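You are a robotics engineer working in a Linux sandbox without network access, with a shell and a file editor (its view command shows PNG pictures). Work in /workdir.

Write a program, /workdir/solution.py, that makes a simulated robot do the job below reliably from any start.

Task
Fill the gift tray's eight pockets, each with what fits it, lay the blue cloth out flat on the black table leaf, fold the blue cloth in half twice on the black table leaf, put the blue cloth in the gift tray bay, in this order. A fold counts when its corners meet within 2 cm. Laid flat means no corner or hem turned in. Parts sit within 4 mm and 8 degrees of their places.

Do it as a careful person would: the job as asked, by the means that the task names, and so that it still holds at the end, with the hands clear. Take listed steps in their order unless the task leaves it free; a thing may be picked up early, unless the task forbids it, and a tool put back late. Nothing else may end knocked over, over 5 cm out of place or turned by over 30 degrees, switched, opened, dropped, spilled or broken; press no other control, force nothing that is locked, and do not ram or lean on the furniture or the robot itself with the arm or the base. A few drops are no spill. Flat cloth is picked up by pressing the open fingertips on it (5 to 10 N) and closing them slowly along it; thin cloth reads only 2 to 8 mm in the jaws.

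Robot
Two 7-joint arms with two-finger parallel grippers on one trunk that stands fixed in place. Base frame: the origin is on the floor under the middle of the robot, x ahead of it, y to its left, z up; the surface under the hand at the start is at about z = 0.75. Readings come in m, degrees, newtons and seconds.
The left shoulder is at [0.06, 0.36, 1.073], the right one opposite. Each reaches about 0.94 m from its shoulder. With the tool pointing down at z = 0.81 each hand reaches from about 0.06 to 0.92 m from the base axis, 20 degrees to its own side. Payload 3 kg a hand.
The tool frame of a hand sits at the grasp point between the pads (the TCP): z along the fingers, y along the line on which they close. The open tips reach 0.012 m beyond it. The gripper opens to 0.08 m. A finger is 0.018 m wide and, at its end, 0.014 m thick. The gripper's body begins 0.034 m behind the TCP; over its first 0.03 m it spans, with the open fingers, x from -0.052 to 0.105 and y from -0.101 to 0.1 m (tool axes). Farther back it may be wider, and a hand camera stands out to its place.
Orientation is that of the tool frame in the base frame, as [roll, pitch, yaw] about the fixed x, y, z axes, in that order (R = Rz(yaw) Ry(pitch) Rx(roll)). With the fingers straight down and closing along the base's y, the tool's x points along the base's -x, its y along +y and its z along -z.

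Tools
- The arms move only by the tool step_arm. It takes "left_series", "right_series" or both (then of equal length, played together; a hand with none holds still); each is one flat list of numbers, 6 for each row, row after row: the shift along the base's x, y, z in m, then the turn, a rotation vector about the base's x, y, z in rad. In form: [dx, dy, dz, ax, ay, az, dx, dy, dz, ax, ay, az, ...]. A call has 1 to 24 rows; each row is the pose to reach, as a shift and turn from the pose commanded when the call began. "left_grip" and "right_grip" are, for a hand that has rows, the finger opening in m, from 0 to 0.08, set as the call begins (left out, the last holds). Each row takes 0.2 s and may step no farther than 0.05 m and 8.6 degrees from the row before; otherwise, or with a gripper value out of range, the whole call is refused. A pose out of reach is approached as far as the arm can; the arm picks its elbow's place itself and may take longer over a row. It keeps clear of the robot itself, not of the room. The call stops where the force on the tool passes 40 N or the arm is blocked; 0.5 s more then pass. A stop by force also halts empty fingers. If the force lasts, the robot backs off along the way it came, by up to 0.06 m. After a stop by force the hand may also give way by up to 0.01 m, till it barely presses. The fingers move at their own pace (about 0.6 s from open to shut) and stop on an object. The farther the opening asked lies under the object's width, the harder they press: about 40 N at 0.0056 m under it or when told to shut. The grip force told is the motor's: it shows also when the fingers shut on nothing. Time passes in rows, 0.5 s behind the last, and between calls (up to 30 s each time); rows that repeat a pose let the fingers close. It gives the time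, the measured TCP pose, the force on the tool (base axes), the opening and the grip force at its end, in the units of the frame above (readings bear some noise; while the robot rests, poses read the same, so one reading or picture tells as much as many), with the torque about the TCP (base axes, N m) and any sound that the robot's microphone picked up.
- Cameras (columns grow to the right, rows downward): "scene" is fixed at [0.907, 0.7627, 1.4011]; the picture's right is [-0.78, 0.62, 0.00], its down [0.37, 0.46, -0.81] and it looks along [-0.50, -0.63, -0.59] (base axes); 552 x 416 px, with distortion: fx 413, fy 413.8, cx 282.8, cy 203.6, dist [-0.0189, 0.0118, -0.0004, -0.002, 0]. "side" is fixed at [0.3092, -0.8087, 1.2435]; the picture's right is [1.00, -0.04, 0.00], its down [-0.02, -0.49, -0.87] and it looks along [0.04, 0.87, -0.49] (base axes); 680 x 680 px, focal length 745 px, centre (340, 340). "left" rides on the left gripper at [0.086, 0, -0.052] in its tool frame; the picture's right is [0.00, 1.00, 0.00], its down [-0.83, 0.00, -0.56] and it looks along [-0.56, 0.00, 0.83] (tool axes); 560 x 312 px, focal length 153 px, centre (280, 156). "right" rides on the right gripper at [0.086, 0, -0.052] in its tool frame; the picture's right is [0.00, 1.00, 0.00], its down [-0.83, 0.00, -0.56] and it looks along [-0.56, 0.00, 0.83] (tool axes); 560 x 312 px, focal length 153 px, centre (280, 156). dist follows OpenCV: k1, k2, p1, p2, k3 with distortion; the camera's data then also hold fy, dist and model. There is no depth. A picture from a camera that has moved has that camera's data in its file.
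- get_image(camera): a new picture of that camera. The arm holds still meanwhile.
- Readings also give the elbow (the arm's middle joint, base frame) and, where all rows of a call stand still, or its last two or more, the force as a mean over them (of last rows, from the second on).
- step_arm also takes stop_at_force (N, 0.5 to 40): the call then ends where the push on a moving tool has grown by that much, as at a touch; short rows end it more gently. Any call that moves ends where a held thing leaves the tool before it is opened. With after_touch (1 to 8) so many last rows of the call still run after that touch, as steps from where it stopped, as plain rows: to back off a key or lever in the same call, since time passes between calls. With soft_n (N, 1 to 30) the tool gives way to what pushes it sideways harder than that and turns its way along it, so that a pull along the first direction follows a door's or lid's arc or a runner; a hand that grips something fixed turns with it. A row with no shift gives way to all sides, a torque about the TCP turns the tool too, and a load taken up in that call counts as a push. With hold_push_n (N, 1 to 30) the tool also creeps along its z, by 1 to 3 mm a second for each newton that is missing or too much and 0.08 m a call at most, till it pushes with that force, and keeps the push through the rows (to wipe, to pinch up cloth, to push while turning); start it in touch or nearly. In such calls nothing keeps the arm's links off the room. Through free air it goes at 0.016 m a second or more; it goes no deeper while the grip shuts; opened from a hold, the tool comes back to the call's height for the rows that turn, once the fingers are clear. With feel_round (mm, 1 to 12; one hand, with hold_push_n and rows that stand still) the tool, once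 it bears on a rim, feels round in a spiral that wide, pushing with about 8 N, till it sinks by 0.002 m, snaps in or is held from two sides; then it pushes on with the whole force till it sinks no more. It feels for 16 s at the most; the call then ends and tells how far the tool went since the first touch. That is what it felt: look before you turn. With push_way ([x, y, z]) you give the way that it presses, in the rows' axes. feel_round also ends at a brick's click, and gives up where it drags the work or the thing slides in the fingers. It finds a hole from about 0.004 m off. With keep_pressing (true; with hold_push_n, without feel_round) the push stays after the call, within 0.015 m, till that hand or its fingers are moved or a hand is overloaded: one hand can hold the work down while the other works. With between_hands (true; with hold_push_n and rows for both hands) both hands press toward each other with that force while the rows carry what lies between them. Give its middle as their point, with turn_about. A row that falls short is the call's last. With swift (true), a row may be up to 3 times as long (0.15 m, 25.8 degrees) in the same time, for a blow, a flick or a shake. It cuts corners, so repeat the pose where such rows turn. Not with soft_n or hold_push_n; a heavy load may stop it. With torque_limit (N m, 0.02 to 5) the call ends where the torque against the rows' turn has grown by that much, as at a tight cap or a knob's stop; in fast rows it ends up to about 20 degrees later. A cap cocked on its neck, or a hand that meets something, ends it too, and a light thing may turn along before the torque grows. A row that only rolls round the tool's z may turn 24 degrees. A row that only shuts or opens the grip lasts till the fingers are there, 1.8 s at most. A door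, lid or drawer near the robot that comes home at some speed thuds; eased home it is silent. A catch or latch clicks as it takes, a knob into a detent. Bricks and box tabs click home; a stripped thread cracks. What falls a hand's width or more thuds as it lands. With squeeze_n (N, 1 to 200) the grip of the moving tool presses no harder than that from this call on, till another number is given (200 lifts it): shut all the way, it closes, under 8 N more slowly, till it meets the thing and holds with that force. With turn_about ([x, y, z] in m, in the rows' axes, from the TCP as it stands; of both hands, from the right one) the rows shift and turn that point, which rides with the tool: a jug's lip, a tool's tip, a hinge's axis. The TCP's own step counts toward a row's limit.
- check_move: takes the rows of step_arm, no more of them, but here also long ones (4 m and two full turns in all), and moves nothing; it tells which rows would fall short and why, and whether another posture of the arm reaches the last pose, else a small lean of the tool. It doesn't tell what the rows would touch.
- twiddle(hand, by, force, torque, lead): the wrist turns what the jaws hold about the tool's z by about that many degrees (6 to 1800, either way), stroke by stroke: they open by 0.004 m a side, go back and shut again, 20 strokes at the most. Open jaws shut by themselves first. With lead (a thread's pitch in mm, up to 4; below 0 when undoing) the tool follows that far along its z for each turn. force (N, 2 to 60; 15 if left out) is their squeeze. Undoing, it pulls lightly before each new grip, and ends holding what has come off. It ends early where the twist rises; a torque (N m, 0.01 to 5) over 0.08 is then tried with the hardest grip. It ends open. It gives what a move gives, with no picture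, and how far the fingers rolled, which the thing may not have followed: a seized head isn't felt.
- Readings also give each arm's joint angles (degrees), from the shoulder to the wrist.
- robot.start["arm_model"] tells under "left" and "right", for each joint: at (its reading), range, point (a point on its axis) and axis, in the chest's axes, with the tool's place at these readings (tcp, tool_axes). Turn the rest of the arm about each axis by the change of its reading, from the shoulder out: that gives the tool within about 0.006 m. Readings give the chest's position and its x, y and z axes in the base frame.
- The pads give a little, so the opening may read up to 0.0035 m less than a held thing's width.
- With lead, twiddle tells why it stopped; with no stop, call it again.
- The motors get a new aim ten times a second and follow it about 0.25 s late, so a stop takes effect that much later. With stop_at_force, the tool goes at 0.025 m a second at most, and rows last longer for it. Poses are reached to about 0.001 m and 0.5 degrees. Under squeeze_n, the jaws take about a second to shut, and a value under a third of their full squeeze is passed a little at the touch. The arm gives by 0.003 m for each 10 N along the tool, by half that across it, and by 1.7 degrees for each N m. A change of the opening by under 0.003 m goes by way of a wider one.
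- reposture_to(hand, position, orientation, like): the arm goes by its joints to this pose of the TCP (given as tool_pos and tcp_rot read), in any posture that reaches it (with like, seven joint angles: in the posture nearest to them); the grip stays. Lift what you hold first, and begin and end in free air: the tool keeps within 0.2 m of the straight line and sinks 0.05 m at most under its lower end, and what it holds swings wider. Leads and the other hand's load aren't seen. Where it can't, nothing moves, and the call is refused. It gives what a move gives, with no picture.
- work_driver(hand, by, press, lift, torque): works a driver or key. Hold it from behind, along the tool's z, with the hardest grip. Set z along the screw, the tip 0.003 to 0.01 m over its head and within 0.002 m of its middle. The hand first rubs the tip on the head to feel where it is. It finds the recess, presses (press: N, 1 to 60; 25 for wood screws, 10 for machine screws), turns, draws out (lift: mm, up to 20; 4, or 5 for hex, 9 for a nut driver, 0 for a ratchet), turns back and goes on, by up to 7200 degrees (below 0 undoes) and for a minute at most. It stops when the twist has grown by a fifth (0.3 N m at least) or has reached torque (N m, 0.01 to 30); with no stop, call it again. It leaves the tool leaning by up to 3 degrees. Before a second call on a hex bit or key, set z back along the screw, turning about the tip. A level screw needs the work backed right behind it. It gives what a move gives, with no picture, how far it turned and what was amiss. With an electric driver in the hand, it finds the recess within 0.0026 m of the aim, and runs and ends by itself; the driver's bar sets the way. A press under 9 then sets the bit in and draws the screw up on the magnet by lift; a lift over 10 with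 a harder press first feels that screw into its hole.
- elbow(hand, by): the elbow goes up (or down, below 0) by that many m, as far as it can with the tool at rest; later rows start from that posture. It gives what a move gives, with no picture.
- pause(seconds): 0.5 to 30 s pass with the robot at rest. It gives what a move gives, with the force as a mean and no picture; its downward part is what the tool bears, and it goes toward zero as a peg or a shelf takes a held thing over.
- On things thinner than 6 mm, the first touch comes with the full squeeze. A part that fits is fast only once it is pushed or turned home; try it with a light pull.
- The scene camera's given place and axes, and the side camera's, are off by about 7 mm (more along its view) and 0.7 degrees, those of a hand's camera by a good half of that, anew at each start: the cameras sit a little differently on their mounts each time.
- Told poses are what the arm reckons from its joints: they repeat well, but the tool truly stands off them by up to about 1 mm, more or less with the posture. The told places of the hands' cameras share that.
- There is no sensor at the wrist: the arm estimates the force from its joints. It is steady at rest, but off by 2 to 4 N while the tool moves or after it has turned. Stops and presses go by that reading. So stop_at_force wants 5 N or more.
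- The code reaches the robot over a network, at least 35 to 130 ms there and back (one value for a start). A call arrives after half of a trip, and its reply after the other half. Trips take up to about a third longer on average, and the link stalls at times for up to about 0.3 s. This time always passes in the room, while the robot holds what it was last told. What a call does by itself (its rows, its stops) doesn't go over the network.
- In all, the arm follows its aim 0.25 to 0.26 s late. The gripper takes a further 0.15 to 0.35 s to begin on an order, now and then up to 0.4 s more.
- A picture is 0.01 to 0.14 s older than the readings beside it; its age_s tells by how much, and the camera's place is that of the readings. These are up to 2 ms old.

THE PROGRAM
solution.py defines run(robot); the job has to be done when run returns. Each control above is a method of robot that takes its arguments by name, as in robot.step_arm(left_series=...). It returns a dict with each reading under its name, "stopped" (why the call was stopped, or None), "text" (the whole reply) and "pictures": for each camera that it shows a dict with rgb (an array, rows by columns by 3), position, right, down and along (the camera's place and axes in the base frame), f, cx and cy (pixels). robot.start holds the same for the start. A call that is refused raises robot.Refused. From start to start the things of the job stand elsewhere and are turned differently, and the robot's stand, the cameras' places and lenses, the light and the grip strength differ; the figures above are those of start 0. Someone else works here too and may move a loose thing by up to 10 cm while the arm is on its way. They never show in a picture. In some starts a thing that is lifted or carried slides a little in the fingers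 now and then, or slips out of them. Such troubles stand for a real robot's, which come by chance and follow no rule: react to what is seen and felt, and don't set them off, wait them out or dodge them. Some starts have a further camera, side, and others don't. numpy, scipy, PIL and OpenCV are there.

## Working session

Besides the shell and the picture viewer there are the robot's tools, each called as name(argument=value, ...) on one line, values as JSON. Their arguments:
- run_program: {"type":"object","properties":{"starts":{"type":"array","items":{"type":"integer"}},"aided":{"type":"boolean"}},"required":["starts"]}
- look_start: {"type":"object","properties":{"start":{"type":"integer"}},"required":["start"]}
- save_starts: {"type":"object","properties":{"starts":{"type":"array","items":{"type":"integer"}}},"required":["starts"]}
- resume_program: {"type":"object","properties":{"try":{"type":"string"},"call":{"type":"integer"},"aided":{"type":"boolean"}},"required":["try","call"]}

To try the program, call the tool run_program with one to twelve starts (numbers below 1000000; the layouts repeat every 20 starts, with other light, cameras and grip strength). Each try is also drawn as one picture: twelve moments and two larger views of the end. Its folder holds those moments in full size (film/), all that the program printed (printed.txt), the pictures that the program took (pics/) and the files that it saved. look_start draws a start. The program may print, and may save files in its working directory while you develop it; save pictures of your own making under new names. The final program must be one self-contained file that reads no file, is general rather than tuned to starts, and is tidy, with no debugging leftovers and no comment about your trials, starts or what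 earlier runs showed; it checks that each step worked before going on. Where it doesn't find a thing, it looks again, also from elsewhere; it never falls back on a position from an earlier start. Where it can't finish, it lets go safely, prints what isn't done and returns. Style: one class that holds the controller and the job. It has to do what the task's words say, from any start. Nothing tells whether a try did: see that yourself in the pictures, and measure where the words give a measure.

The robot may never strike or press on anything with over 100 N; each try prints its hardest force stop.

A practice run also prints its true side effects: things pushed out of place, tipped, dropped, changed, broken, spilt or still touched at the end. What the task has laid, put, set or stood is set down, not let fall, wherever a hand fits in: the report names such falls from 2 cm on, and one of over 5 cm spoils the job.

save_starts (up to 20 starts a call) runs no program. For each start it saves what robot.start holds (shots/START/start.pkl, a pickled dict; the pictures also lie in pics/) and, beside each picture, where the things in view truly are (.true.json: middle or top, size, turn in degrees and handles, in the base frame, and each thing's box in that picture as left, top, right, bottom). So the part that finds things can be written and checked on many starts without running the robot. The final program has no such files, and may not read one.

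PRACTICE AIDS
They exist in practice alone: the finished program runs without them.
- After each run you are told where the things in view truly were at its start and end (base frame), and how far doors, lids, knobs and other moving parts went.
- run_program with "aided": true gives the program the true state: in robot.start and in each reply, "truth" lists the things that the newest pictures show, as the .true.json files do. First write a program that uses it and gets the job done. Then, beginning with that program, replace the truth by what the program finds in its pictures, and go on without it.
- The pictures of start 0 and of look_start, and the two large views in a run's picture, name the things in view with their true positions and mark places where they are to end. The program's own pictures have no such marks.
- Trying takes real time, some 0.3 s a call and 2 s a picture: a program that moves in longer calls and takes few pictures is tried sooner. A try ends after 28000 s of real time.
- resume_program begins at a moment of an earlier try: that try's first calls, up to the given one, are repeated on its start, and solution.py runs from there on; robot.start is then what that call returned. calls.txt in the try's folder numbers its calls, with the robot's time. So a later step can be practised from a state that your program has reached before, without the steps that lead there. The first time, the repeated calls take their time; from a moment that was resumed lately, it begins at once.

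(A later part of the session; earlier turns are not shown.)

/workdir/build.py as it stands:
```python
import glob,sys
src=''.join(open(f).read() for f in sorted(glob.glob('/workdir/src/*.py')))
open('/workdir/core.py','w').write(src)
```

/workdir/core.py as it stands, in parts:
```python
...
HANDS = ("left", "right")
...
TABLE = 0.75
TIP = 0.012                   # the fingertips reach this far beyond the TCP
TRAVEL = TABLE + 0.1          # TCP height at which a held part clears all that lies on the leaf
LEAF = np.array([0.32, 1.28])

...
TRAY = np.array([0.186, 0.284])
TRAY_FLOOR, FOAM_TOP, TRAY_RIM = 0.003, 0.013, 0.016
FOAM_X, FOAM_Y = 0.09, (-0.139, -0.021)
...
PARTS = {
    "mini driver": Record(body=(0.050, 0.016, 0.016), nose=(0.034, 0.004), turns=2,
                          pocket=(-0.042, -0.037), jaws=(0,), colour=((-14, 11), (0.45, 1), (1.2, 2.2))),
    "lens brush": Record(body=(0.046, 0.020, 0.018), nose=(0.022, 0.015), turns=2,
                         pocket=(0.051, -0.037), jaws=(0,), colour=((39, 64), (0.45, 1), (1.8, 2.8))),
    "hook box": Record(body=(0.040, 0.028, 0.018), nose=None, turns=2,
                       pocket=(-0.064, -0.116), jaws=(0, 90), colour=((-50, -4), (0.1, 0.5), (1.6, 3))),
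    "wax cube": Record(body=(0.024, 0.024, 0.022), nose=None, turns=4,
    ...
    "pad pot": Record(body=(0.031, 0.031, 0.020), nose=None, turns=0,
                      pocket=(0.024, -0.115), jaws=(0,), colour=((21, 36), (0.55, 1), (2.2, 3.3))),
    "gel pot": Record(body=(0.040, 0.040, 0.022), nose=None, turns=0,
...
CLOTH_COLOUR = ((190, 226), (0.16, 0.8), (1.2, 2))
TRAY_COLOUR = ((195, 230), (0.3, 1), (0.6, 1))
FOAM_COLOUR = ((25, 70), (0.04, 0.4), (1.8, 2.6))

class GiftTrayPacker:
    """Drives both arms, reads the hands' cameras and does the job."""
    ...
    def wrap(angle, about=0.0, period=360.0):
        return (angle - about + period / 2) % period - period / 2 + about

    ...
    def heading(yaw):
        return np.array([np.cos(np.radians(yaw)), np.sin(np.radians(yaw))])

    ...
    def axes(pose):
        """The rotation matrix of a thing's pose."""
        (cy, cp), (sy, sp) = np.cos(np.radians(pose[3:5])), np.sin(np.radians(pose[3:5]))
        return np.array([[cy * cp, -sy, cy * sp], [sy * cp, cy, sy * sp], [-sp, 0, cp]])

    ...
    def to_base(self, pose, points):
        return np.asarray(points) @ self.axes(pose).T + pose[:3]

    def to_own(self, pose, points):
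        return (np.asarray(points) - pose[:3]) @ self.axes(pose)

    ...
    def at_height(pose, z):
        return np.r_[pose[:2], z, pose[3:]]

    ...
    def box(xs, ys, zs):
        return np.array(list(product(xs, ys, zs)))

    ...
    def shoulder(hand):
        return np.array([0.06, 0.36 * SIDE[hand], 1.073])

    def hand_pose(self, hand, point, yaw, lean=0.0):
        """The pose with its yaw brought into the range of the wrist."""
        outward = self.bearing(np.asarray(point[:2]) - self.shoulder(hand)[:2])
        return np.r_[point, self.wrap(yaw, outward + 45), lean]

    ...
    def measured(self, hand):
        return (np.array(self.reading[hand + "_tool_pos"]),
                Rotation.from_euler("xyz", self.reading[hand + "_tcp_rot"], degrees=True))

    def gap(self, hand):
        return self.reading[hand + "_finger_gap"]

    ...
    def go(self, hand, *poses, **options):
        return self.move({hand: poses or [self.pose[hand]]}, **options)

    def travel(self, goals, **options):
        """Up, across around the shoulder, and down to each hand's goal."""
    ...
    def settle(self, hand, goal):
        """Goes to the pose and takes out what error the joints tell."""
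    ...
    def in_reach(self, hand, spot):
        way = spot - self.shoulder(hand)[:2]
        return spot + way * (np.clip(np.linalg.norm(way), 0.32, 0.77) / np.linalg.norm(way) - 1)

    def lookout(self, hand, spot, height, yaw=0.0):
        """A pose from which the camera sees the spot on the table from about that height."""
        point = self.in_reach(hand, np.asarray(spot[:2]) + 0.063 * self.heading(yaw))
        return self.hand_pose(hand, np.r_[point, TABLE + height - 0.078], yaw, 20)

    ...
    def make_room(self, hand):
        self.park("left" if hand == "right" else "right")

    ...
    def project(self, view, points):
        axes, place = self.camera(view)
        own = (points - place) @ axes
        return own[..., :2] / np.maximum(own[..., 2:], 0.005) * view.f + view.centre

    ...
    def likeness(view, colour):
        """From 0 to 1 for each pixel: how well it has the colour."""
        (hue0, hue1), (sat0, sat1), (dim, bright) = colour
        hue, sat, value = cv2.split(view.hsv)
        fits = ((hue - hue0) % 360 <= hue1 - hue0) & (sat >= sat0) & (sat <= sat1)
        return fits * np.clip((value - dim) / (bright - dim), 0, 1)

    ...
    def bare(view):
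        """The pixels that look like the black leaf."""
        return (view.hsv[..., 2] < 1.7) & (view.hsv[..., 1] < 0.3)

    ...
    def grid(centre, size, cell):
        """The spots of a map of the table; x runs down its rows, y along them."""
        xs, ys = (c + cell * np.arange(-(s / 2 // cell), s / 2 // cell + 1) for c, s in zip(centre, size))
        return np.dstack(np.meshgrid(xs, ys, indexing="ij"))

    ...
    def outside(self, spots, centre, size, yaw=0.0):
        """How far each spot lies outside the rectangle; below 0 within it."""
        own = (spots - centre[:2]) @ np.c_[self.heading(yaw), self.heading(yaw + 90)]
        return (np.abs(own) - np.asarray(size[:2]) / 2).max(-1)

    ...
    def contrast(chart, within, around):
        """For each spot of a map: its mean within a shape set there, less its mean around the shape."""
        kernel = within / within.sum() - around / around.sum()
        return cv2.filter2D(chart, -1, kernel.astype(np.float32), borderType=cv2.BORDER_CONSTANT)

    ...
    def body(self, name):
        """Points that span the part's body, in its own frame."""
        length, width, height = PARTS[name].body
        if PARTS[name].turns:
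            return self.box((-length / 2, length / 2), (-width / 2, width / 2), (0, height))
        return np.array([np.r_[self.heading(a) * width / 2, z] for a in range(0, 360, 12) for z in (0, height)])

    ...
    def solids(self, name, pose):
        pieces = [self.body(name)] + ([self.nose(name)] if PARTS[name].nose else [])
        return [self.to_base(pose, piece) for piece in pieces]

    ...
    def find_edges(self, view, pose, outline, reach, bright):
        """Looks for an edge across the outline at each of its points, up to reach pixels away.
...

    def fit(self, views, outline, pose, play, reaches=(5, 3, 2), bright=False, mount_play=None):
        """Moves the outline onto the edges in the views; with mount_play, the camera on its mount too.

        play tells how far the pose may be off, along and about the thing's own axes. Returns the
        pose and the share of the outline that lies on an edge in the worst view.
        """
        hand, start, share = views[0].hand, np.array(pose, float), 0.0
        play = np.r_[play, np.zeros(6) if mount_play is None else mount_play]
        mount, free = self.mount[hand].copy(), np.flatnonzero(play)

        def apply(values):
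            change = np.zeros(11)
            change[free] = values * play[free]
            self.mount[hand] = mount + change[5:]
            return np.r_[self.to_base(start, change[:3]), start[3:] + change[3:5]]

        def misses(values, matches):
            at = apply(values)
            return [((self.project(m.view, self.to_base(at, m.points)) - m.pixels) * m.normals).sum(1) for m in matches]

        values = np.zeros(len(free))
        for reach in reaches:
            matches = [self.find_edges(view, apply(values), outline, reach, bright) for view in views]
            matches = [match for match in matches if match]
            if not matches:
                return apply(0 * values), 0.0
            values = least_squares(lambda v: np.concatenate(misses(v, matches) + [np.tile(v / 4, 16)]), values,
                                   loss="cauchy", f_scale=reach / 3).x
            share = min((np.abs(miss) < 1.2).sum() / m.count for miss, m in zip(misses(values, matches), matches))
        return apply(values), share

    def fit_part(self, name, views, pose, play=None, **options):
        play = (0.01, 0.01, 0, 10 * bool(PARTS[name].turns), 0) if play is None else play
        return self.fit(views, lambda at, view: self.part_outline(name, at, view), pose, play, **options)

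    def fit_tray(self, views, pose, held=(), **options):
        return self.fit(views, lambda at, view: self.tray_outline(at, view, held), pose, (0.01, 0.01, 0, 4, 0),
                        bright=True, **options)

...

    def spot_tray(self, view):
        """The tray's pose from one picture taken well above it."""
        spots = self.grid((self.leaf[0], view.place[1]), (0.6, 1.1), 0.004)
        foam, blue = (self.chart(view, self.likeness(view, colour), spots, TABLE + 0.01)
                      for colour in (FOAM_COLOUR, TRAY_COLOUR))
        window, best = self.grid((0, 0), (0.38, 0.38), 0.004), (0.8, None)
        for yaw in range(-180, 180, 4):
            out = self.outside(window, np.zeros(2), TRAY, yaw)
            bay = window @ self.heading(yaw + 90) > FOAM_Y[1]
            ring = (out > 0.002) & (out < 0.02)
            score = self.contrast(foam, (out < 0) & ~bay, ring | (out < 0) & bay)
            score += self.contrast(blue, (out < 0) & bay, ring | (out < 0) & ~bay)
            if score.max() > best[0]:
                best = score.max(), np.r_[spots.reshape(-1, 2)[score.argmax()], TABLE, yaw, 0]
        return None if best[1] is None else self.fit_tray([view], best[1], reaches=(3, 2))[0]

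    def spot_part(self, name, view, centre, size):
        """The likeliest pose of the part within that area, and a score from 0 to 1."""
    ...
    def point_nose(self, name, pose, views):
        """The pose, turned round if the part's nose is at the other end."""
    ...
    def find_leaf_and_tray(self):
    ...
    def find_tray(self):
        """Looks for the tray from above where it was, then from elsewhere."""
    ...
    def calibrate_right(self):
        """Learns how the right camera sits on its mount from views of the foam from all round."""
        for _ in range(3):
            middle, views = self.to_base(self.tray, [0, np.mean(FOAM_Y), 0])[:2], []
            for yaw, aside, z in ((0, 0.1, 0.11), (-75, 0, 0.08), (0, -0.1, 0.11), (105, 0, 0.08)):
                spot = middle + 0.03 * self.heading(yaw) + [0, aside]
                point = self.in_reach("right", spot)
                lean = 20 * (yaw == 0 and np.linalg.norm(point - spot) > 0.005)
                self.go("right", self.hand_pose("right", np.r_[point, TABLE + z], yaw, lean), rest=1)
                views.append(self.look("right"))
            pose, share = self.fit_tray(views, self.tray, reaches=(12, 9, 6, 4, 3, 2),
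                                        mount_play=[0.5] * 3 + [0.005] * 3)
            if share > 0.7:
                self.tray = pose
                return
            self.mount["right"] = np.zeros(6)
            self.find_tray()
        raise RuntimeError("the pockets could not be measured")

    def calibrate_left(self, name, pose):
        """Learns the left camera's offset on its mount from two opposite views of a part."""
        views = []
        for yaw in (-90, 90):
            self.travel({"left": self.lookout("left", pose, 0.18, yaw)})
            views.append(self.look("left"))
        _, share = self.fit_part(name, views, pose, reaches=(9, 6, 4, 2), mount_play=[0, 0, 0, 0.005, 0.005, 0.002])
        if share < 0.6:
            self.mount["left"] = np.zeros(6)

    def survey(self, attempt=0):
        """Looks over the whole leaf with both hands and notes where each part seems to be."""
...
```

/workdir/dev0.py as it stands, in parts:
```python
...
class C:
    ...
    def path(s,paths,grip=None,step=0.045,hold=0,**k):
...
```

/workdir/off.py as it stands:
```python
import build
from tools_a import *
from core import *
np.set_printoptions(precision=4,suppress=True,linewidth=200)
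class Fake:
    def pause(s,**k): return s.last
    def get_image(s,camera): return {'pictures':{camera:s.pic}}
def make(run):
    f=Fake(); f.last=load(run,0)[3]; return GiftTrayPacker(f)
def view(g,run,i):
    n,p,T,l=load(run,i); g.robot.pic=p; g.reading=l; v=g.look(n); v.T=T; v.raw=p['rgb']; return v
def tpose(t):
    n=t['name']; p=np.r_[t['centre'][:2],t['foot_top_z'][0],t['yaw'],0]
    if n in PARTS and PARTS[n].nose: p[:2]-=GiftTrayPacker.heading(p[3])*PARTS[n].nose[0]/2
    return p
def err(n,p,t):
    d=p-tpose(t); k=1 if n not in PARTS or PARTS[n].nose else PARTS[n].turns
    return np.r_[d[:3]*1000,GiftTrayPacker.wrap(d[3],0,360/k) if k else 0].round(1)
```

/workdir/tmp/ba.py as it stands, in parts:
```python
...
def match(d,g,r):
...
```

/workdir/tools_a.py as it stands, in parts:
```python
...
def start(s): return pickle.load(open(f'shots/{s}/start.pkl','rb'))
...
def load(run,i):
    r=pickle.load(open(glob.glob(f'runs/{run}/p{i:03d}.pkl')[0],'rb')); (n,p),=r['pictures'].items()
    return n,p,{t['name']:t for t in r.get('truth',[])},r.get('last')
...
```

```bash
cd /workdir && cat > ed.py <<'EOF'
import glob
def rep(a,b,n=1):
    hits=[f for f in glob.glob('/workdir/src/*.py') if a in open(f).read()]
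    assert len(hits)==1,(a,hits); s=open(hits[0]).read(); assert s.count(a)==n,(a,s.count(a)); open(hits[0],'w').write(s.replace(a,b))
def method(name,text):
    import re
    for f in glob.glob('/workdir/src/*.py'):
        s=open(f).read(); m=re.search(r'^(    @staticmethod\n)?    def '+name+r'\(.*?(?=^    (?:def |@|# -)|^def |\Z)',s,re.S|re.M)
        if m:
            open(f,'w').write(s[:m.start()]+(text.strip('\n')+'\n\n' if text else '')+s[m.end():]); return
    raise KeyError(name)
EOF
python3 - <<'EOF'
from ed import *
rep('((21, 36), (0.55, 1), (2.2, 3.3))','((20, 39), (0.35, 1), (2.3, 3.3))')
rep('((39, 64), (0.45, 1)','((40, 66), (0.35, 1)')
rep('((-14, 11), (0.45, 1)','((-10, 11), (0.38, 1)')
rep('((-50, -4), (0.1, 0.5)','((-60, -5), (0.08, 0.45)')
rep('TRAY_COLOUR = ((195, 230), (0.3, 1)','TRAY_COLOUR = ((195, 230), (0.2, 1)')
rep('((25, 70), (0.04, 0.4), (1.8, 2.6))','((0, 360), (0, 0.28), (1.9, 2.8))')
method('spot_tray','''
    def spot_tray(self, view, near=None):
        """The tray's pose from one picture: anywhere on the leaf, or close to the pose near."""
        if near is None:
            spots, yaws, least = self.grid((self.leaf[0], view.place[1]), (0.6, 1.1), 0.004), range(-180, 180, 4), 0.8
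        else:
            spots, yaws, least = self.grid(near[:2], (0.44, 0.44), 0.004), [near[3]], 0.3
        foam, blue = (self.chart(view, self.likeness(view, colour), spots, TABLE + FOAM_TOP)
                      for colour in (FOAM_COLOUR, TRAY_COLOUR))
        window, best = self.grid((0, 0), (0.38, 0.38), 0.004), (least, None)
        for yaw in yaws:
            out = self.outside(window, np.zeros(2), TRAY, yaw)
            bay = window @ self.heading(yaw + 90) > FOAM_Y[1]
            ring = (out > 0.002) & (out < 0.02)
            score = self.contrast(foam, (out < -0.002) & ~bay, ring | (out < 0) & bay)
            score += self.contrast(blue, (out < 0) & bay, ring | (out < 0) & ~bay)
            if score.max() > best[0]:
                best = score.max(), np.r_[spots.reshape(-1, 2)[score.argmax()], TABLE, yaw, 0]
        return None if best[1] is None else self.fit_tray([view], best[1], reaches=(4, 3, 2))[0]
''')
rep('''    def fit(self, views, outline, pose, play, reaches=(5, 3, 2), bright=False, mount_play=None):''','''    def fit(self, views, outline, pose, play, reaches=(5, 3, 2), bright=False, mount_play=None, seeds=None):''')
rep('''        play tells how far the pose may be off, along and about the thing's own axes. Returns the
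        pose and the share of the outline that lies on an edge in the worst view.''','''        play tells how far the pose may be off, along and about the thing's own axes; seeds tell
        where the thing seems to be in each view. Returns the pose and the share of the outline
        that lies on an edge in the worst view.''')
rep('''            matches = [self.find_edges(view, apply(values), outline, reach, bright) for view in views]
            matches = [match for match in matches if match]
''','''            poses, seeds = seeds or [apply(values)] * len(views), None
            matches = [self.find_edges(view, at, outline, reach, bright) for view, at in zip(views, poses)]
            matches = [match for match in matches if match]
''')
rep('''            pose, share = self.fit_tray(views, self.tray, reaches=(12, 9, 6, 4, 3, 2),
                                        mount_play=[0.5] * 3 + [0.005] * 3)
            if share > 0.7:
                self.tray = pose
                return
''','''            seeds = [self.spot_tray(view, self.tray) for view in views]
            if all(seed is not None for seed in seeds):
                pose, share = self.fit_tray(views, self.tray, reaches=(3, 3, 2), seeds=seeds,
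                                            mount_play=[0.5] * 3 + [0.005] * 3)
                if share > 0.7:
                    self.tray = pose
                    return
''')
rep('''        _, share = self.fit_part(name, views, pose, reaches=(9, 6, 4, 2), mount_play=[0, 0, 0, 0.005, 0.005, 0.002])
''','''        seeds = [self.spot_part(name, view, pose[:2], (0.12, 0.12))[0] for view in views]
        seeds = [np.r_[seed[:3], self.wrap(seed[3], pose[3], 360 / (PARTS[name].turns or 360)), 0] for seed in seeds]
        _, share = self.fit_part(name, views, pose, seeds=seeds, mount_play=[0, 0, 0, 0.005, 0.005, 0.003])
''')
EOF
cat > src/f_parts.py <<'EOF'
    # ------------------------------------------------------------------ the parts

    def seat(self, name, turn=0.0):
        """The pose of the part's body in its pocket, turned by that much against the tray."""
        part = PARTS[name]
        spot = part.pocket - self.heading(turn) * (part.nose or (0,))[0] / 2
        return np.r_[self.to_base(self.tray, np.r_[spot, TRAY_FLOOR]), self.tray[3] + turn, 0]

    def holding_pose(self, hand, name, pose, grip):
        """Where the hand is when it holds the part, lying at that pose, by its top."""
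        z = pose[2] + PARTS[name].body[2] - GRIP_DEPTH + TIP * np.cos(np.radians(grip.lean))
        return self.hand_pose(hand, np.r_[pose[:2], z], pose[3] + grip.turn, grip.lean)

    def grip_strain(self, hand, name, pose, grip):
        held = self.holding_pose(hand, name, pose, grip)
        return max(self.strain(hand, held), self.strain(hand, held + HOVER))

    def clutter(self, name, pose, view):
        """The spots round a part where the fingers would meet the cloth or another part."""
        spots = self.grid(pose[:2], (0.14, 0.14), 0.002)
        colours = [CLOTH_COLOUR] + [part.colour for other, part in PARTS.items() if other != name]
        chart = self.chart(view, np.max([self.likeness(view, colour) for colour in colours], 0), spots, TABLE + 0.015)
        return spots[(chart > 0.6) & (self.outside(spots, pose, PARTS[name].body, pose[3]) > 0.002)]

    def grips(self, hand, name, pose, clutter):
        """The ways in which that hand can pick the part up, each with a cost."""
        part = PARTS[name]
        for turn, lean in product(range(0, 360, 180 if part.nose else 90 if part.turns else 15), LEANS):
            grip = Record(hand=hand, turn=turn, lean=lean, width=part.body[1 - turn // 90 % 2])
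            strain = self.grip_strain(hand, name, pose, grip)
            if strain < 1:
                yaw = pose[3] + turn
                crowd = np.clip(0.004 - self.outside(clutter, pose, (0.018, grip.width + 0.042), yaw), 0, 0.008).sum()
                palm = self.to_base(np.r_[pose[:3], yaw, 0], self.box((-0.06, 0.03), (-0.1, 0.1), (0,)))
                beyond = max(0, palm[:, 0].max() - self.leaf[0] - LEAF[0] / 2 - 0.03)
                grip.cost = 3 * strain + abs(lean) / 10 + 20 * crowd + 60 * beyond + abs(self.wrap(yaw, 20) - 20) / 400
                yield grip

    def plan_grip(self, name, pose, clutter):
        """The best grip that takes the part straight to its pocket, or else any that can move it."""
        part, plans = PARTS[name], []
        grips = {hand: list(self.grips(hand, name, pose, clutter)) for hand in HANDS}
        for grip, jaws, half in product(grips["right"], part.jaws, (0, 180)):
            turn = (jaws + half - grip.turn) % 360
            if not part.turns or turn % (360 // part.turns) == 0:
                strain = self.grip_strain("right", name, self.seat(name, turn), grip)
                if strain < 1:
                    cost = grip.cost + 3 * strain + 0.3 * (jaws != part.jaws[0]) + bool(part.nose and turn)
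                    cost += abs(self.wrap(self.tray[3] + jaws + half, 20) - 20) / 400
                    plans.append(Record(**{**vars(grip), "cost": cost, "seat": turn}))
        plans = plans or [Record(**vars(grip), seat=None) for hand in HANDS for grip in grips[hand]]
        return min(plans, key=lambda plan: plan.cost, default=None)

    def inspect(self, name, hand, yaw):
        """Looks down on where the part was seen. Returns its pose and the view, or None."""
        self.make_room(hand)
        for _ in range(3):
            self.travel({hand: self.lookout(hand, self.seen[name], 0.18, yaw)}, grip=0.08, rest=1)
            view = self.look(hand)
            pose, score = self.spot_part(name, view, self.seen[name][:2], (0.3, 0.3))
            if score < 0.5:
                break
            moved = np.linalg.norm(pose[:2] - self.seen[name][:2])
            self.seen[name] = pose
            if moved < 0.03:
                pose = self.point_nose(name, self.fit_part(name, [view], pose)[0], [view])
                return pose, view
        del self.seen[name]
        return None

    def pick(self, name):
        """Picks the part up. Returns the grip, or None if the hand is still empty."""
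        grip, view = self.plan_grip(name, self.seen[name], np.zeros((0, 2))), None
        for _ in range(2):
            if grip and (view is None or view.hand != grip.hand):
                found = self.inspect(name, grip.hand, np.clip(self.wrap(self.seen[name][3] + grip.turn), -45, 90))
                if not found:
                    return None
                pose, view = found
                if grip.hand == "left" and not self.mount["left"].any():
                    self.calibrate_left(name, pose)
                    pose = self.fit_part(name, [view], pose, reaches=(7, 4, 2))[0]
                grip = self.plan_grip(name, pose, self.clutter(name, pose, view))
        if not grip or view.hand != grip.hand:
            del self.seen[name]
            return None
        hand = grip.hand
        if not self.travel({hand: self.holding_pose(hand, name, pose, grip) + HOVER}, grip=grip.width + 0.014, rest=1):
            return None
        views = [view, self.look(hand)]
        pose, share = self.fit_part(name, views, pose)
        if share < 0.55:
            return None
        return grip if self.close_on(name, pose, grip) else None

    def close_on(self, name, pose, grip):
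        """Goes down on the part, shuts the fingers and lifts. Notes how it lies in the hand."""
        hand, held = grip.hand, self.holding_pose(grip.hand, name, pose, grip)
        held[3] = self.wrap(held[3], self.pose[hand][3])
        self.go(hand, held + HOVER / 3)
        if self.go(hand, held, step=0.005, stop_at_force=8):
            self.go(hand, grip=0, squeeze_n=200)
            grip.pose, grip.tool = pose, self.pose[hand].copy()
            grip.tool[:3] = self.measured(hand)[0]
            if abs(self.gap(hand) + 0.0015 - grip.width) < 0.003 and self.go(hand, held + HOVER / 4, step=0.01):
                if self.holds(name, grip):
                    return True
                self.go(hand, held, step=0.005, stop_at_force=8)
            self.go(hand, grip=grip.width + 0.014)
        self.go(hand, self.at_height(self.pose[hand], TRAVEL))
        return False

    def carried(self, grip):
        """The pose of the held part if it has not slid."""
        now = np.r_[self.measured(grip.hand)[0], self.pose[grip.hand][3:]]
        return np.r_[self.to_base(now, self.to_own(grip.tool, grip.pose[:3]) * [1, 0, 1]), now[3] - grip.turn, 0]

    def holds(self, name, grip, view=None):
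        """Whether the part is still in the fingers the way it was gripped."""
        if abs(self.gap(grip.hand) + 0.0015 - grip.width) > 0.003:
            return False
        view, expected = view or self.look(grip.hand), self.carried(grip)
        pose, share = self.fit_part(name, [view], expected, (0.004, 0.004, 0, 0, 0), reaches=(7, 4, 2.5))
        grip.shift = (pose - expected)[:2] @ self.heading(self.pose[grip.hand][3])
        return share > 0.4 and abs(grip.shift) < 0.003

    def free_spot(self, hand):
        """A bare spot on the leaf that both hands reach."""
        self.travel({hand: np.r_[self.in_reach(hand, np.array([self.leaf[0], 0.12])), TABLE + 0.22, 0, self.pose[hand][4]]})
        view, spots = self.look(hand), self.grid((self.leaf[0], 0.1), (0.4, 0.8), 0.004)
        room = 0.004 * ndimage.distance_transform_edt(self.chart(view, self.bare(view), spots, TABLE) > 0.5)
        far = np.max([np.linalg.norm(spots - self.shoulder(h)[:2], axis=2) for h in HANDS], 0)
        score = np.minimum(room, 0.075) - 0.05 * far - np.maximum(far - 0.73, 0)
        return spots.reshape(-1, 2)[score.argmax()]

    def set_down(self, name, grip):
        """Sets the held part on a bare spot, turned so that the right hand can pack it from there."""
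        hand, spot = grip.hand, self.free_spot(grip.hand)
        poses = [np.r_[spot, TABLE, self.tray[3] + turn, 0] for turn in (0, 180, 90, 270)]
        pose = min(poses, key=lambda at: round(self.grip_strain(hand, name, at, grip), 1))
        held = self.holding_pose(hand, name, pose, grip)
        self.travel({hand: held + HOVER / 2})
        self.go(hand, held - HOVER / 40, step=0.004, stop_at_force=6)
        self.go(hand, grip=grip.width + 0.014)
        self.go(hand, self.at_height(self.pose[hand], TRAVEL))
        self.seen[name] = pose

    def insert(self, name, grip):
        """Carries the held part to its pocket and sets it in. False if it is still in the hand."""
        hand = grip.hand
        for _ in range(3):
            held = self.holding_pose(hand, name, self.seat(name, grip.seat), grip)
            if not self.travel({hand: held + HOVER}, rest=1):
                return False
            view = self.look(hand)
            if not self.holds(name, grip, view):
                return False
            pose, share = self.fit_tray([view], self.tray, self.solids(name, self.carried(grip)), reaches=(4, 2))
            if share > 0.65:
                self.tray = pose
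                break
            self.find_tray()
        else:
            return False
        goal = self.holding_pose(hand, name, self.seat(name, grip.seat), grip)
        goal[3] = self.wrap(goal[3], held[3])
        goal[:2] -= self.carried(grip)[:2] - self.measured(hand)[0][:2]
        depth = FOAM_TOP - TRAY_FLOOR
        self.settle(hand, self.at_height(goal, goal[2] + depth + 0.003))
        lowest = max(goal[2], TABLE + TIP + 0.0015 + (FOAM_TOP if PARTS[name].nose else TRAY_RIM))
        self.go(hand, self.at_height(self.pose[hand], lowest), step=0.003, stop_at_force=6)
        if self.measured(hand)[0][2] > goal[2] + depth - 0.003:
            self.go(hand, rest=2, hold_push_n=8, feel_round=4, push_way=[0, 0, -1])
            if self.measured(hand)[0][2] > goal[2] + depth - 0.003:
                return False
        self.go(hand, grip=grip.width + 0.006)
        self.go(hand, held + HOVER, rest=1)
        return True

    def seated(self, name, view):
        """Whether the view shows the part at the bottom of its pocket."""
        for turn in (0, 180) if PARTS[name].nose else (0,):
            seat = self.seat(name, turn)
            pose, share = self.fit_part(name, [view], seat, reaches=(4, 2))
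            if share > 0.6 and np.linalg.norm(pose[:2] - seat[:2]) < 0.003 and abs(pose[3] - seat[3]) < 6:
                return True
        return False

    def pack(self, name):
        """One try at bringing the part nearer to its pocket or into it."""
        grip = self.pick(name)
        if not grip:
            return
        del self.seen[name]
        if grip.seat is not None and self.insert(name, grip):
            if self.seated(name, self.look("right")):
                self.packed.add(name)
        elif self.gap(grip.hand) > 0.008:
            self.set_down(name, grip)

    def fill_pockets(self):
        surveys = 0
        for name in PARTS:
            for _ in range(8):
                if name not in self.seen:
                    self.survey(surveys)
                    surveys += 1
                if name in self.seen:
                    self.pack(name)
                if name in self.packed:
                    break

EOF
cat > src/z_run.py <<'EOF'
    def run(self):
        self.find_leaf_and_tray()
        self.calibrate_right()
        self.fill_pockets()


def run(robot):
    GiftTrayPacker(robot).run()
EOF
python3 - <<'EOF'
from ed import *
rep('''LEAF = np''','''HOVER = np.array([0, 0, 0.04, 0, 0])
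GRIP_DEPTH = 0.008            # how far the fingertips reach down a part's sides
LEANS = (0, 8, -8, 16, -16, 24)
LEAF = np''')
EOF
cat > devlog.py <<'EOF'
import build, pickle, time, numpy as np, functools, traceback
import core
from core import *
np.set_printoptions(precision=4,suppress=True,linewidth=200)
LOG=None
def log(*a):
    global LOG
    LOG=LOG or open('log.txt','w'); print(*a,file=LOG,flush=True)
def short(x):
    if isinstance(x,Record): return f'v{x.n}' if hasattr(x,'rgb') else '{'+', '.join(f'{k}={short(v)}' for k,v in vars(x).items())+'}'
    if isinstance(x,np.ndarray): return str(np.round(x,4).tolist()) if x.size<13 else f'arr{x.shape}'
    if isinstance(x,(list,tuple)): return '('+', '.join(map(short,x[:8]))+')'
    if isinstance(x,dict): return '{'+', '.join(f'{k}:{short(v)}' for k,v in x.items())+'}'
    if isinstance(x,(float,np.floating)): return f'{x:.4g}'
    return str(x)
class Spy:
    def __init__(s,r): s.r=r; s.n=0; s.calls=0; s.last={}; s.T={t['name']:t for t in r.start.get('truth',[])}; s.g=None; s.Refused=r.Refused; s.start=r.start
    def __getattr__(s,k):
        f=getattr(s.r,k)
        def call(**a):
            r=f(**a); s.calls+=1
            if k=='get_image':
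                s.T.update({t['name']:t for t in r.get('truth',[])})
                pickle.dump({**r,'last':s.last,'state':s.g and {k:v for k,v in vars(s.g).items() if k in('mount','leaf','tray','packed','pose','spot')}},open(f'p{s.n:03d}.pkl','wb')); s.n+=1
            elif 'left_tool_pos' in r:
                s.last={k:v for k,v in r.items() if k not in('truth','text','pictures')}
                hs=[h for h in HANDS if h+'_series' in a or a.get('hand')==h]
                log('      .',s.calls,r['clock'],*[f"{h[0]} {r[h+'_tool_pos']} F{r[h+'_force']} g{r[h+'_finger_gap']}" for h in hs],{k:v for k,v in a.items() if 'series' not in k} or '',('STOP '+str(r['stopped'])) if r['stopped'] else '',{k:v for k,v in r.items() if not k.startswith(('left','right','chest')) and k not in('text','truth','pictures','clock','stopped')} or '')
            return r
        return call
QUIET='wrap heading bearing axes tool_turn to_base to_own at_height box shoulder hand_pose strain measured gap move send go travel settle in_reach lookout park make_room look camera project shade likeness bare grid chart outside contrast body nose solids along part_outline tray_outline find_edges fit near_bottle seat holding_pose grip_strain clutter grips carried run unit'.split()
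def make(robot,quiet=()):
    spy=Spy(robot); g=GiftTrayPacker(spy); spy.g=g; g.depth=0
    look=g.look
    def lk(h): v=look(h); v.n=spy.n-1; return v
    g.look=lk
    def wrapf(k,f):
        def w(*a,**kw):
            g.depth+=1
            try: r=f(*a,**kw)
            finally: g.depth-=1
            if not(k=='spot_part' and r[1]<0.3): log(' '*g.depth+k,short(a),'->',short(r),f'@{spy.calls}')
            return r
        return w
    for k in dir(GiftTrayPacker):
        if k[0]!='_' and k not in QUIET and k not in quiet: setattr(g,k,wrapf(k,getattr(g,k)))
    return g
EOF
cat > solution.py <<'EOF'
import sys; sys.path.insert(0,'/workdir')
from devlog import *
def run(robot):
    g=make(robot); t=time.time()
    try: g.run()
    except Exception: print(traceback.format_exc()[-600:])
    print(len(g.packed),round(time.time()-t))
EOF
sed -i 's/^import build, pickle/import pickle/' devlog.py; python3 build.py; python3 -c "import core"
```

```text
(no output)
```

run_program(starts=[32], aided=true)

```text
start 32: the program ran to its end; ended at 424 s after 279 calls; force stops 0; side effects: none; picture: runs/022_start32/film.png
truly, at the start (base frame, m): gift tray middle [0.501, -0.36, 0.758], turned 4.0 degrees; cleaner bottle middle [0.574, 0.398, 0.763], turned -68.0 degrees; mini driver middle [0.422, 0.249, 0.758], turned 171.0 degrees; lens brush middle [0.559, 0.121, 0.759], turned 51.0 degrees; gel pot middle [0.525, 0.209, 0.761], turned -134.0 degrees; pad pot middle [0.589, 0.215, 0.76], turned 103.0 degrees; screw vial middle [0.674, 0.18, 0.763], turned -15.0 degrees; hook box middle [0.663, 0.254, 0.759], turned 111.0 degrees; wax cube middle [0.402, 0.418, 0.761], turned 31.0 degrees; blue cloth middle [0.502, -0.055, 0.764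], its own corners [[0.474, 0.041, 0.751], [0.483, -0.073, 0.752], [0.484, -0.156, 0.751], [0.592, 0.008, 0.751]], 34% lying open; black table leaf top [0.518, 0.0, 0.75], turned -90.0 degrees; gift tray bay top [0.497, -0.301, 0.753], turned 4.0 degrees; box near end wall middle [0.746, 0.166, 0.806], turned to 3.0 degrees (shut 0.0, open 90.0); box near end wall middle [0.745, 0.164, 0.803], turned to 0.0 degrees (shut 0.0, open 90.0); corner tab middle [0.741, 0.119, 0.807], turned to 5.0 degrees (shut 0.0, open 90.0); corner tab middle [0.754, 0.212, 0.805], turned to 0.0 degrees (shut 0.0, open 90.0)
truly, at the end (base frame, m): gift tray middle [0.501, -0.365, 0.758], turned 2.0 degrees; cleaner bottle middle [0.467, -0.442, 0.767], turned 2.0 degrees; mini driver middle [0.429, -0.404, 0.766], turned -179.0 degrees; lens brush middle [0.553, -0.4, 0.763], turned 2.0 degrees; gel pot middle [0.566, -0.443, 0.765], turned -57.0 degrees; pad pot middle [0.528, -0.48, 0.764], turned 91.0 degrees; screw vial middle [0.572, -0.484, 0.767], turned -27.0 degrees; hook box middle [0.442, -0.483, 0.763], turned 2.0 degrees; wax cube middle [0.487, -0.482, 0.765], turned 2.0 degrees; blue cloth middle [0.502, -0.055, 0.764], its own corners [[0.474, 0.041, 0.751], [0.483, -0.073, 0.752], [0.484, -0.156, 0.751], [0.592, 0.008, 0.751]], 34% lying open; black table leaf top [0.518, 0.0, 0.75], turned -90.0 degrees; gift tray bay top [0.499, -0.306, 0.753], turned 2.0 degrees; clear plastic bag middle [0.813, -0.415, 0.758], its own corners [[0.703, -0.391, 0.759], [0.723, -0.481, 0.762], [0.927, -0.438, 0.753], [0.909, -0.348, 0.759]], 100% lying open; clear plastic bag middle [0.811, -0.387, 0.753], its own corners [[0.705, -0.352, 0.755], [0.714, -0.443, 0.751], [0.923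, -0.422, 0.751], [0.914, -0.331, 0.755]], 100% lying open; clear plastic bag middle [0.815, -0.414, 0.755], its own corners [[0.704, -0.408, 0.754], [0.738, -0.492, 0.764], [0.932, -0.418, 0.753], [0.9, -0.333, 0.759]], 100% lying open; black mailer pile middle [0.81, -0.545, 0.758], turned -97.0 degrees
truly, parts that move: box near end wall turns from 0 (shut) to 90 (open) degrees: 3 at the start, 3 to 3 on the way, 3 at the end; box near end wall turns from 0 (shut) to 90 (open) degrees: 0 at the start, 0 to 0 on the way, 0 at the end; corner tab turns from 0 (shut) to 90 (open) degrees: 5 at the start, 0 to 5 on the way, 0 at the end; lid ear turns from 0 (shut) to 90 (open) degrees: 90 at the start, 90 to 90 on the way, 90 at the end; lid ear turns from 0 (shut) to 90 (open) degrees: 0 at the start, 0 to 0 on the way, 0 at the end; corner tab turns from 0 (shut) to 90 (open) degrees: 0 at the start, 0 to 90 on the way, 90 at the end; box near end wall turns from 0 (shut) to 90 (open) degrees: 3 at the start, 3 to 90 on the way, 3 at the end; left temple arm turns from 85 (shut) to 0 (open) degrees: -0 at the start, -0 to -0 on the way, -0 at the end
7 367
```

```bash
cd /workdir && grep -v "spot_part" runs/022_start32/log.txt | cut -c1-230 | sed -n '14,100p'
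```

```text
      . 13 17.9 r [0.4973, -0.4106, 0.8303] F[1.1, -4.1, -0.3] g0.08   
  fit_tray ((v3), [0.5079, -0.3597, 0.75, 3.8703, 0.0]) -> ([0.5064, -0.3607, 0.75, 4.0471, 0.0], 0.5011) @14
 spot_tray (v3, [0.4999, -0.3597, 0.75, 3.8703, 0.0]) -> [0.5064, -0.3607, 0.75, 4.0471, 0.0] @14
  fit_tray ((v4), [0.5039, -0.3597, 0.75, 3.8703, 0.0]) -> ([0.501, -0.3595, 0.75, 4.0395, 0.0], 0.5867) @14
 spot_tray (v4, [0.4999, -0.3597, 0.75, 3.8703, 0.0]) -> [0.501, -0.3595, 0.75, 4.0395, 0.0] @14
  fit_tray ((v5), [0.5079, -0.3557, 0.75, 3.8703, 0.0]) -> ([0.5009, -0.3578, 0.75, 4.1349, 0.0], 0.5851) @14
 spot_tray (v5, [0.4999, -0.3597, 0.75, 3.8703, 0.0]) -> [0.5009, -0.3578, 0.75, 4.1349, 0.0] @14
  fit_tray ((v6), [0.4999, -0.3597, 0.75, 3.8703, 0.0]) -> ([0.5016, -0.3615, 0.75, 3.8724, 0.0], 0.6222) @14
 spot_tray (v6, [0.4999, -0.3597, 0.75, 3.8703, 0.0]) -> [0.5016, -0.3615, 0.75, 3.8724, 0.0] @14
 fit_tray ((v3, v4, v5, v6), [0.4999, -0.3597, 0.75, 3.8703, 0.0]) -> ([0.5006, -0.3605, 0.75, 3.7849, 0.0], 0.9199) @14
calibrate_right () -> None @14
      . 15 22.6 l [0.5794, 0.156, 1.0118] F[-0.5, -0.8, -0.2] g0.08 r [0.5789, -0.3641, 1.0121] F[-0.6, -0.4, 0.0] g0.08 {'left_grip': 0.08, 'right_grip': 0.08}  
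      . 18 26.5 l [0.5789, 0.4361, 1.0118] F[0.1, -1.3, 0.6] g0.08 r [0.5791, -0.1041, 1.0124] F[-0.6, -1.1, -0.1] g0.08 {'left_grip': 0.08, 'right_grip': 0.08}  
 survey (0) -> None @20
   plan_grip (mini driver, [0.44, 0.2483, 0.75, 172.5, 0.0], []) -> {hand=right, turn=0, lean=0, width=0.016, cost=0.4218, seat=0} @20
      . 21 30.2 l [0.38, 0.5799, 1.0296] F[-0.4, -1.3, -0.7] g0.08   
      . 22 33.8 r [0.4551, 0.2614, 0.8704] F[1.7, -3.8, 0.3] g0.08 {'right_grip': 0.08}  
    fit_part (mini driver, (v11), [0.438, 0.2443, 0.75, 172.5, 0.0]) -> ([0.4384, 0.2455, 0.75, 167.4326, 0.0], 0.7451) @23
    point_nose (mini driver, [0.4384, 0.2455, 0.75, 167.4326, 0.0], (v11)) -> [0.4384, 0.2455, 0.75, 347.4326, 0.0] @23
   inspect (mini driver, right, 90) -> ([0.4384, 0.2455, 0.75, 347.4326, 0.0], v11) @23
   plan_grip (mini driver, [0.4384, 0.2455, 0.75, 347.4326, 0.0], arr(30, 2)) -> {hand=right, turn=0, lean=0, width=0.016, cost=0.122, seat=0} @23
      . 24 38.5 r [0.4385, 0.2452, 0.8106] F[0.3, 1.1, 0.8] g0.0301 {'right_grip': 0.03}  
   fit_part (mini driver, (v11, v12), [0.4384, 0.2455, 0.75, 347.4326, 0.0]) -> ([0.4389, 0.2447, 0.75, 350.6248, 0.0], 0.6796) @25
      . 26 39.4 r [0.4391, 0.2446, 0.784] F[-0.5, -0.3, 0.7] g0.0301   
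      . 27 40.6 r [0.439, 0.2444, 0.7706] F[1.7, 1.1, 1.2] g0.0301 {'stop_at_force': 8}  
      . 28 41.8 r [0.439, 0.2444, 0.7707] F[1.1, 1.1, 1.6] g0.015 {'squeeze_n': 200, 'right_grip': 0.0}  
      . 29 42.8 r [0.4389, 0.2441, 0.7808] F[-0.6, 1.5, -1.2] g0.015   
     fit_part (mini driver, (v13), [0.4388, 0.2441, 0.7601, -9.3752, 0.0], (0.004, 0.004, 0, 0, 0)) -> ([0.44, 0.2427, 0.7601, -9.3752, 0.0], 0.7632) @30
    holds (mini driver, {hand=right, turn=0, lean=0, width=0.016, cost=0.122, seat=0, pose=[0.4389, 0.2447, 0.75, 350.6248, 0.0], tool=[0.439, 0.2444, 0.7707, -9.3752, 0.0], shift=0.001404}) -> True @30
   close_on (mini driver, [0.4389, 0.2447, 0.75, 350.6248, 0.0], {hand=right, turn=0, lean=0, width=0.016, cost=0.122, seat=0, pose=[0.4389, 0.2447, 0.75, 350.6248, 0.0], tool=[0.439, 0.2444, 0.7707, -9.3752, 0.0], shift=0.001404}
  pick (mini driver) -> {hand=right, turn=0, lean=0, width=0.016, cost=0.122, seat=0, pose=[0.4389, 0.2447, 0.75, 350.6248, 0.0], tool=[0.439, 0.2444, 0.7707, -9.3752, 0.0], shift=0.001404} @30
      . 31 47.5 r [0.444, -0.4022, 0.8136] F[1.0, 0.2, -0.1] g0.015   
    fit_part (mini driver, (v14), [0.4439, -0.4022, 0.7929, 3.7849, 0.0], (0.004, 0.004, 0, 0, 0)) -> ([0.4465, -0.4029, 0.7929, 3.7849, 0.0], 0.7368) @32
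   holds (mini driver, {hand=right, turn=0, lean=0, width=0.016, cost=0.122, seat=0, pose=[0.4389, 0.2447, 0.75, 350.6248, 0.0], tool=[0.439, 0.2444, 0.7707, -9.3752, 0.0], shift=0.002615}, v14) -> True @32
   fit_tray ((v14), [0.5006, -0.3605, 0.75, 3.7849, 0.0], (arr(8, 3), arr(8, 3))) -> ([0.5009, -0.3604, 0.75, 3.7152, 0.0], 0.9256) @32
      . 33 48.6 r [0.4447, -0.4018, 0.7864] F[-0.1, 0.0, 0.5] g0.015   
      . 34 49.4 r [0.4445, -0.4013, 0.7863] F[-0.2, 0.5, -0.2] g0.015   
      . 35 51.0 r [0.4448, -0.4012, 0.78] F[1.9, -0.6, 2.2] g0.015 {'stop_at_force': 6} STOP stopped in row 4 (right hand): the force on the tool changed by as much as was asked; the commanded pose now lies on the row's line, as f
      . 36 52.1 r [0.4447, -0.4011, 0.7799] F[1.5, -0.5, 0.9] g0.022 {'right_grip': 0.022}  
      . 37 53.1 r [0.443, -0.401, 0.8125] F[0.9, -0.2, 0.2] g0.022   
  insert (mini driver, {hand=right, turn=0, lean=0, width=0.016, cost=0.122, seat=0, pose=[0.4389, 0.2447, 0.75, 350.6248, 0.0], tool=[0.439, 0.2444, 0.7707, -9.3752, 0.0], shift=0.002615}) -> True @37
   fit_part (mini driver, (v15), [0.4445, -0.4012, 0.753, 3.7152, 0.0]) -> ([0.4456, -0.4014, 0.753, 4.2324, 0.0], 0.8942) @38
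  seated (mini driver, v15) -> True @38
 pack (mini driver) -> None @38
   plan_grip (lens brush, [0.55, 0.1114, 0.75, 52.5, 0.0], []) -> {hand=right, turn=0, lean=0, width=0.02, cost=0.122, seat=0} @38
      . 39 57.3 r [0.5852, 0.151, 0.8515] F[1.4, -3.5, -0.8] g0.0799 {'right_grip': 0.08}  
    fit_part (lens brush, (v16), [0.552, 0.1114, 0.75, 52.5, 0.0]) -> ([0.5521, 0.1118, 0.75, 51.2737, 0.0], 0.9861) @40
    point_nose (lens brush, [0.5521, 0.1118, 0.75, 51.2737, 0.0], (v16)) -> [0.5521, 0.1118, 0.75, 51.2737, 0.0] @40
   inspect (lens brush, right, 52.5) -> ([0.5521, 0.1118, 0.75, 51.2737, 0.0], v16) @40
   plan_grip (lens brush, [0.5521, 0.1118, 0.75, 51.2737, 0.0], []) -> {hand=right, turn=0, lean=0, width=0.02, cost=0.1189, seat=0} @40
      . 41 60.6 r [0.5515, 0.1116, 0.8117] F[1.8, -3.0, 0.2] g0.0336 {'right_grip': 0.034}  
   fit_part (lens brush, (v16, v17), [0.5521, 0.1118, 0.75, 51.2737, 0.0]) -> ([0.5528, 0.1129, 0.75, 50.8619, 0.0], 0.8611) @42
      . 43 61.6 r [0.5519, 0.1134, 0.7858] F[1.8, -0.6, 1.0] g0.0336   
      . 44 62.8 r [0.5526, 0.1126, 0.7724] F[0.1, -1.3, -0.3] g0.0336 {'stop_at_force': 8}  
      . 45 64.0 r [0.5526, 0.1126, 0.7726] F[-0.9, -1.5, 0.1] g0.019 {'squeeze_n': 200, 'right_grip': 0.0}  
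      . 46 65.0 r [0.5528, 0.1127, 0.7819] F[-0.6, -0.8, -1.2] g0.019   
     fit_part (lens brush, (v18), [0.553, 0.113, 0.7593, 50.8619, 0.0], (0.004, 0.004, 0, 0, 0)) -> ([0.5545, 0.1139, 0.7593, 50.8619, 0.0], 0.9189) @47
    holds (lens brush, {hand=right, turn=0, lean=0, width=0.02, cost=0.1189, seat=0, pose=[0.5528, 0.1129, 0.75, 50.8619, 0.0], tool=[0.5526, 0.1126, 0.7726, 50.8619, 0.0], shift=0.001636}) -> True @47
   close_on (lens brush, [0.5528, 0.1129, 0.75, 50.8619, 0.0], {hand=right, turn=0, lean=0, width=0.02, cost=0.1189, seat=0, pose=[0.5528, 0.1129, 0.75, 50.8619, 0.0], tool=[0.5526, 0.1126, 0.7726, 50.8619, 0.0], shift=0.001636}) 
  pick (lens brush) -> {hand=right, turn=0, lean=0, width=0.02, cost=0.1189, seat=0, pose=[0.5528, 0.1129, 0.75, 50.8619, 0.0], tool=[0.5526, 0.1126, 0.7726, 50.8619, 0.0], shift=0.001636} @47
      . 48 68.9 r [0.5428, -0.3947, 0.8157] F[-2.4, 0.2, -0.9] g0.019   
    fit_part (lens brush, (v19), [0.5431, -0.3947, 0.7931, 3.7152, 0.0], (0.004, 0.004, 0, 0, 0)) -> ([0.5456, -0.3948, 0.7931, 3.7152, 0.0], 0.7222) @49
   holds (lens brush, {hand=right, turn=0, lean=0, width=0.02, cost=0.1189, seat=0, pose=[0.5528, 0.1129, 0.75, 50.8619, 0.0], tool=[0.5526, 0.1126, 0.7726, 50.8619, 0.0], shift=0.002416}, v19) -> True @49
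   fit_tray ((v19), [0.5009, -0.3604, 0.75, 3.7152, 0.0], (arr(8, 3), arr(8, 3))) -> ([0.5006, -0.3606, 0.75, 3.6973, 0.0], 0.9612) @49
      . 50 70.0 r [0.5427, -0.3953, 0.7884] F[-2.3, 0.0, -2.1] g0.019   
      . 51 70.8 r [0.5417, -0.3947, 0.7884] F[-1.3, 0.0, -0.3] g0.019   
      . 52 71.6 r [0.5427, -0.3951, 0.7872] F[-1.2, -0.2, -0.2] g0.019   
      . 53 72.3 r [0.5425, -0.3952, 0.7879] F[-1.7, 0.6, -1.3] g0.019   
      . 54 73.7 r [0.5429, -0.3947, 0.7833] F[0.8, 0.5, 0.4] g0.019 {'stop_at_force': 6} STOP stopped in row 4 (right hand): the force on the tool changed by as much as was asked; the commanded pose now lies on the row's line, as 
      . 55 91.5 r [0.5418, -0.3953, 0.7765] F[1.1, -0.8, 6.5] g0.019 {'hold_push_n': 8, 'feel_round': 4, 'push_way': [0, 0, -1]}  {'the right tool went since the first touch': [-0.0011, -0.0007, 0.0]}
      . 56 93.5 r [0.5416, -0.3952, 0.7765] F[-1.2, 0.7, -0.5] g0.026 {'right_grip': 0.026000000000000002}  
      . 57 94.5 r [0.5419, -0.3941, 0.8118] F[-0.4, -0.3, -0.4] g0.026   
  insert (lens brush, {hand=right, turn=0, lean=0, width=0.02, cost=0.1189, seat=0, pose=[0.5528, 0.1129, 0.75, 50.8619, 0.0], tool=[0.5526, 0.1126, 0.7726, 50.8619, 0.0], shift=0.002416}) -> True @57
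   fit_part (lens brush, (v20), [0.5429, -0.395, 0.753, 3.6973, 0.0]) -> ([0.5475, -0.396, 0.753, 5.5856, 0.0], 0.899) @58
   fit_part (lens brush, (v20), [0.5648, -0.3935, 0.753, 183.6973, 0.0]) -> ([0.5665, -0.3943, 0.753, 183.5679, 0.0], 0.7931) @58
  seated (lens brush, v20) -> True @58
 pack (lens brush) -> None @58
   plan_grip (hook box, [0.66, 0.2583, 0.75, 112.5, 0.0], []) -> {hand=left, turn=270, lean=0, width=0.04, cost=1.205, seat=None} @58
      . 59 97.2 r [0.3796, -0.5807, 1.0304] F[-0.8, 2.0, 0.8] g0.026   
      . 60 100.8 l [0.7179, 0.2826, 0.8514] F[2.0, -1.1, -0.1] g0.08 {'left_grip': 0.08}  
    fit_part (hook box, (v21), [0.662, 0.2543, 0.75, 112.5, 0.0]) -> ([0.662, 0.2552, 0.75, 110.9881, 0.0], 1) @61
    point_nose (hook box, [0.662, 0.2552, 0.75, 110.9881, 0.0], (v21)) -> [0.662, 0.2552, 0.75, 110.9881, 0.0] @61
   inspect (hook box, left, 22.5) -> ([0.662, 0.2552, 0.75, 110.9881, 0.0], v21) @61
      . 62 105.5 l [0.662, 0.1927, 0.8519] F[0.9, -0.3, -0.6] g0.08   
      . 64 111.0 l [0.6617, 0.304, 0.8513] F[2.2, -1.8, 0.6] g0.08   
      . 65 112.4 l [0.662, 0.3185, 0.8522] F[3.0, -1.2, -0.2] g0.08   
    fit_part (hook box, (v22, v23), [0.662, 0.2552, 0.75, 110.9881, 0.0]) -> ([0.6625, 0.2543, 0.75, 111.029, 0.0], 1) @66
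```

```bash
cd /workdir && cat >> off.py <<'EOF'
def restore(run,i):
    run=glob.glob(f'runs/{run}*')[0][5:]; g=make(run); st=pickle.load(open(f'runs/{run}/p{i:03d}.pkl','rb'))['state']; vars(g).update(st); return g,view(g,run,i)
def crop(v,u,w=140,h=140,k=3): return cv2.resize(cv2.getRectSubPix(v.raw,(w,h),tuple(map(float,u))),None,fx=k,fy=k,interpolation=cv2.INTER_CUBIC)
EOF
cat > sh.py <<'EOF'
import sys
from off import *
ims=[]
for a in sys.argv[1:]:
    run,ids=a.split(':')
    for i in eval(f'np.r_[{ids.replace("-",":")}]'):
        g,v=restore(run,i); im=v.raw.copy(); cv2.putText(im,f'{run}:{i}',(3,305),0,0.5,(255,255,0),1); ims.append(im)
grid(ims,min(3,len(ims)))
EOF
cat > tmp/o3.py <<'EOF'
import sys; sys.path.insert(0,'.')
from off import *
import re
ims=[]
for l in open('runs/022_start32/log.txt'):
    m=re.match(r'\s*inspect \((mini driver|lens brush|cleaner bottle).*v(\d+)\)',l)
    if m:
      for k in (0,1):
        g,v=restore('022',int(m[2])+k); t=v.T[m[1]]; print(m[1],v.hand)
        a,b=np.meshgrid(np.arange(-.06,.06,.0002),np.arange(.025,-.025,-.0002)); P=g.to_base(np.r_[t['centre'][:2],t['foot_top_z'][1]-.001,t['yaw'],0],np.dstack([a,b,a*0]))
        im=cv2.remap(v.raw,g.project(v,P).astype(np.float32),None,cv2.INTER_CUBIC)
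        for x in range(0,600,50): cv2.line(im,(x,0),(x,25),(255,255,0)); cv2.putText(im,str(x//5-60),(x+2,12),0,.4,(255,255,0))
        ims.append(im)
grid(ims,2,'tmp/b.png')
EOF
python3 tmp/o3.py; python3 sh.py 022:11,14,15,19,20,21
```

```text
mini driver right
mini driver right
lens brush right
lens brush right
cleaner bottle left
cleaner bottle left
cleaner bottle right
cleaner bottle right
```

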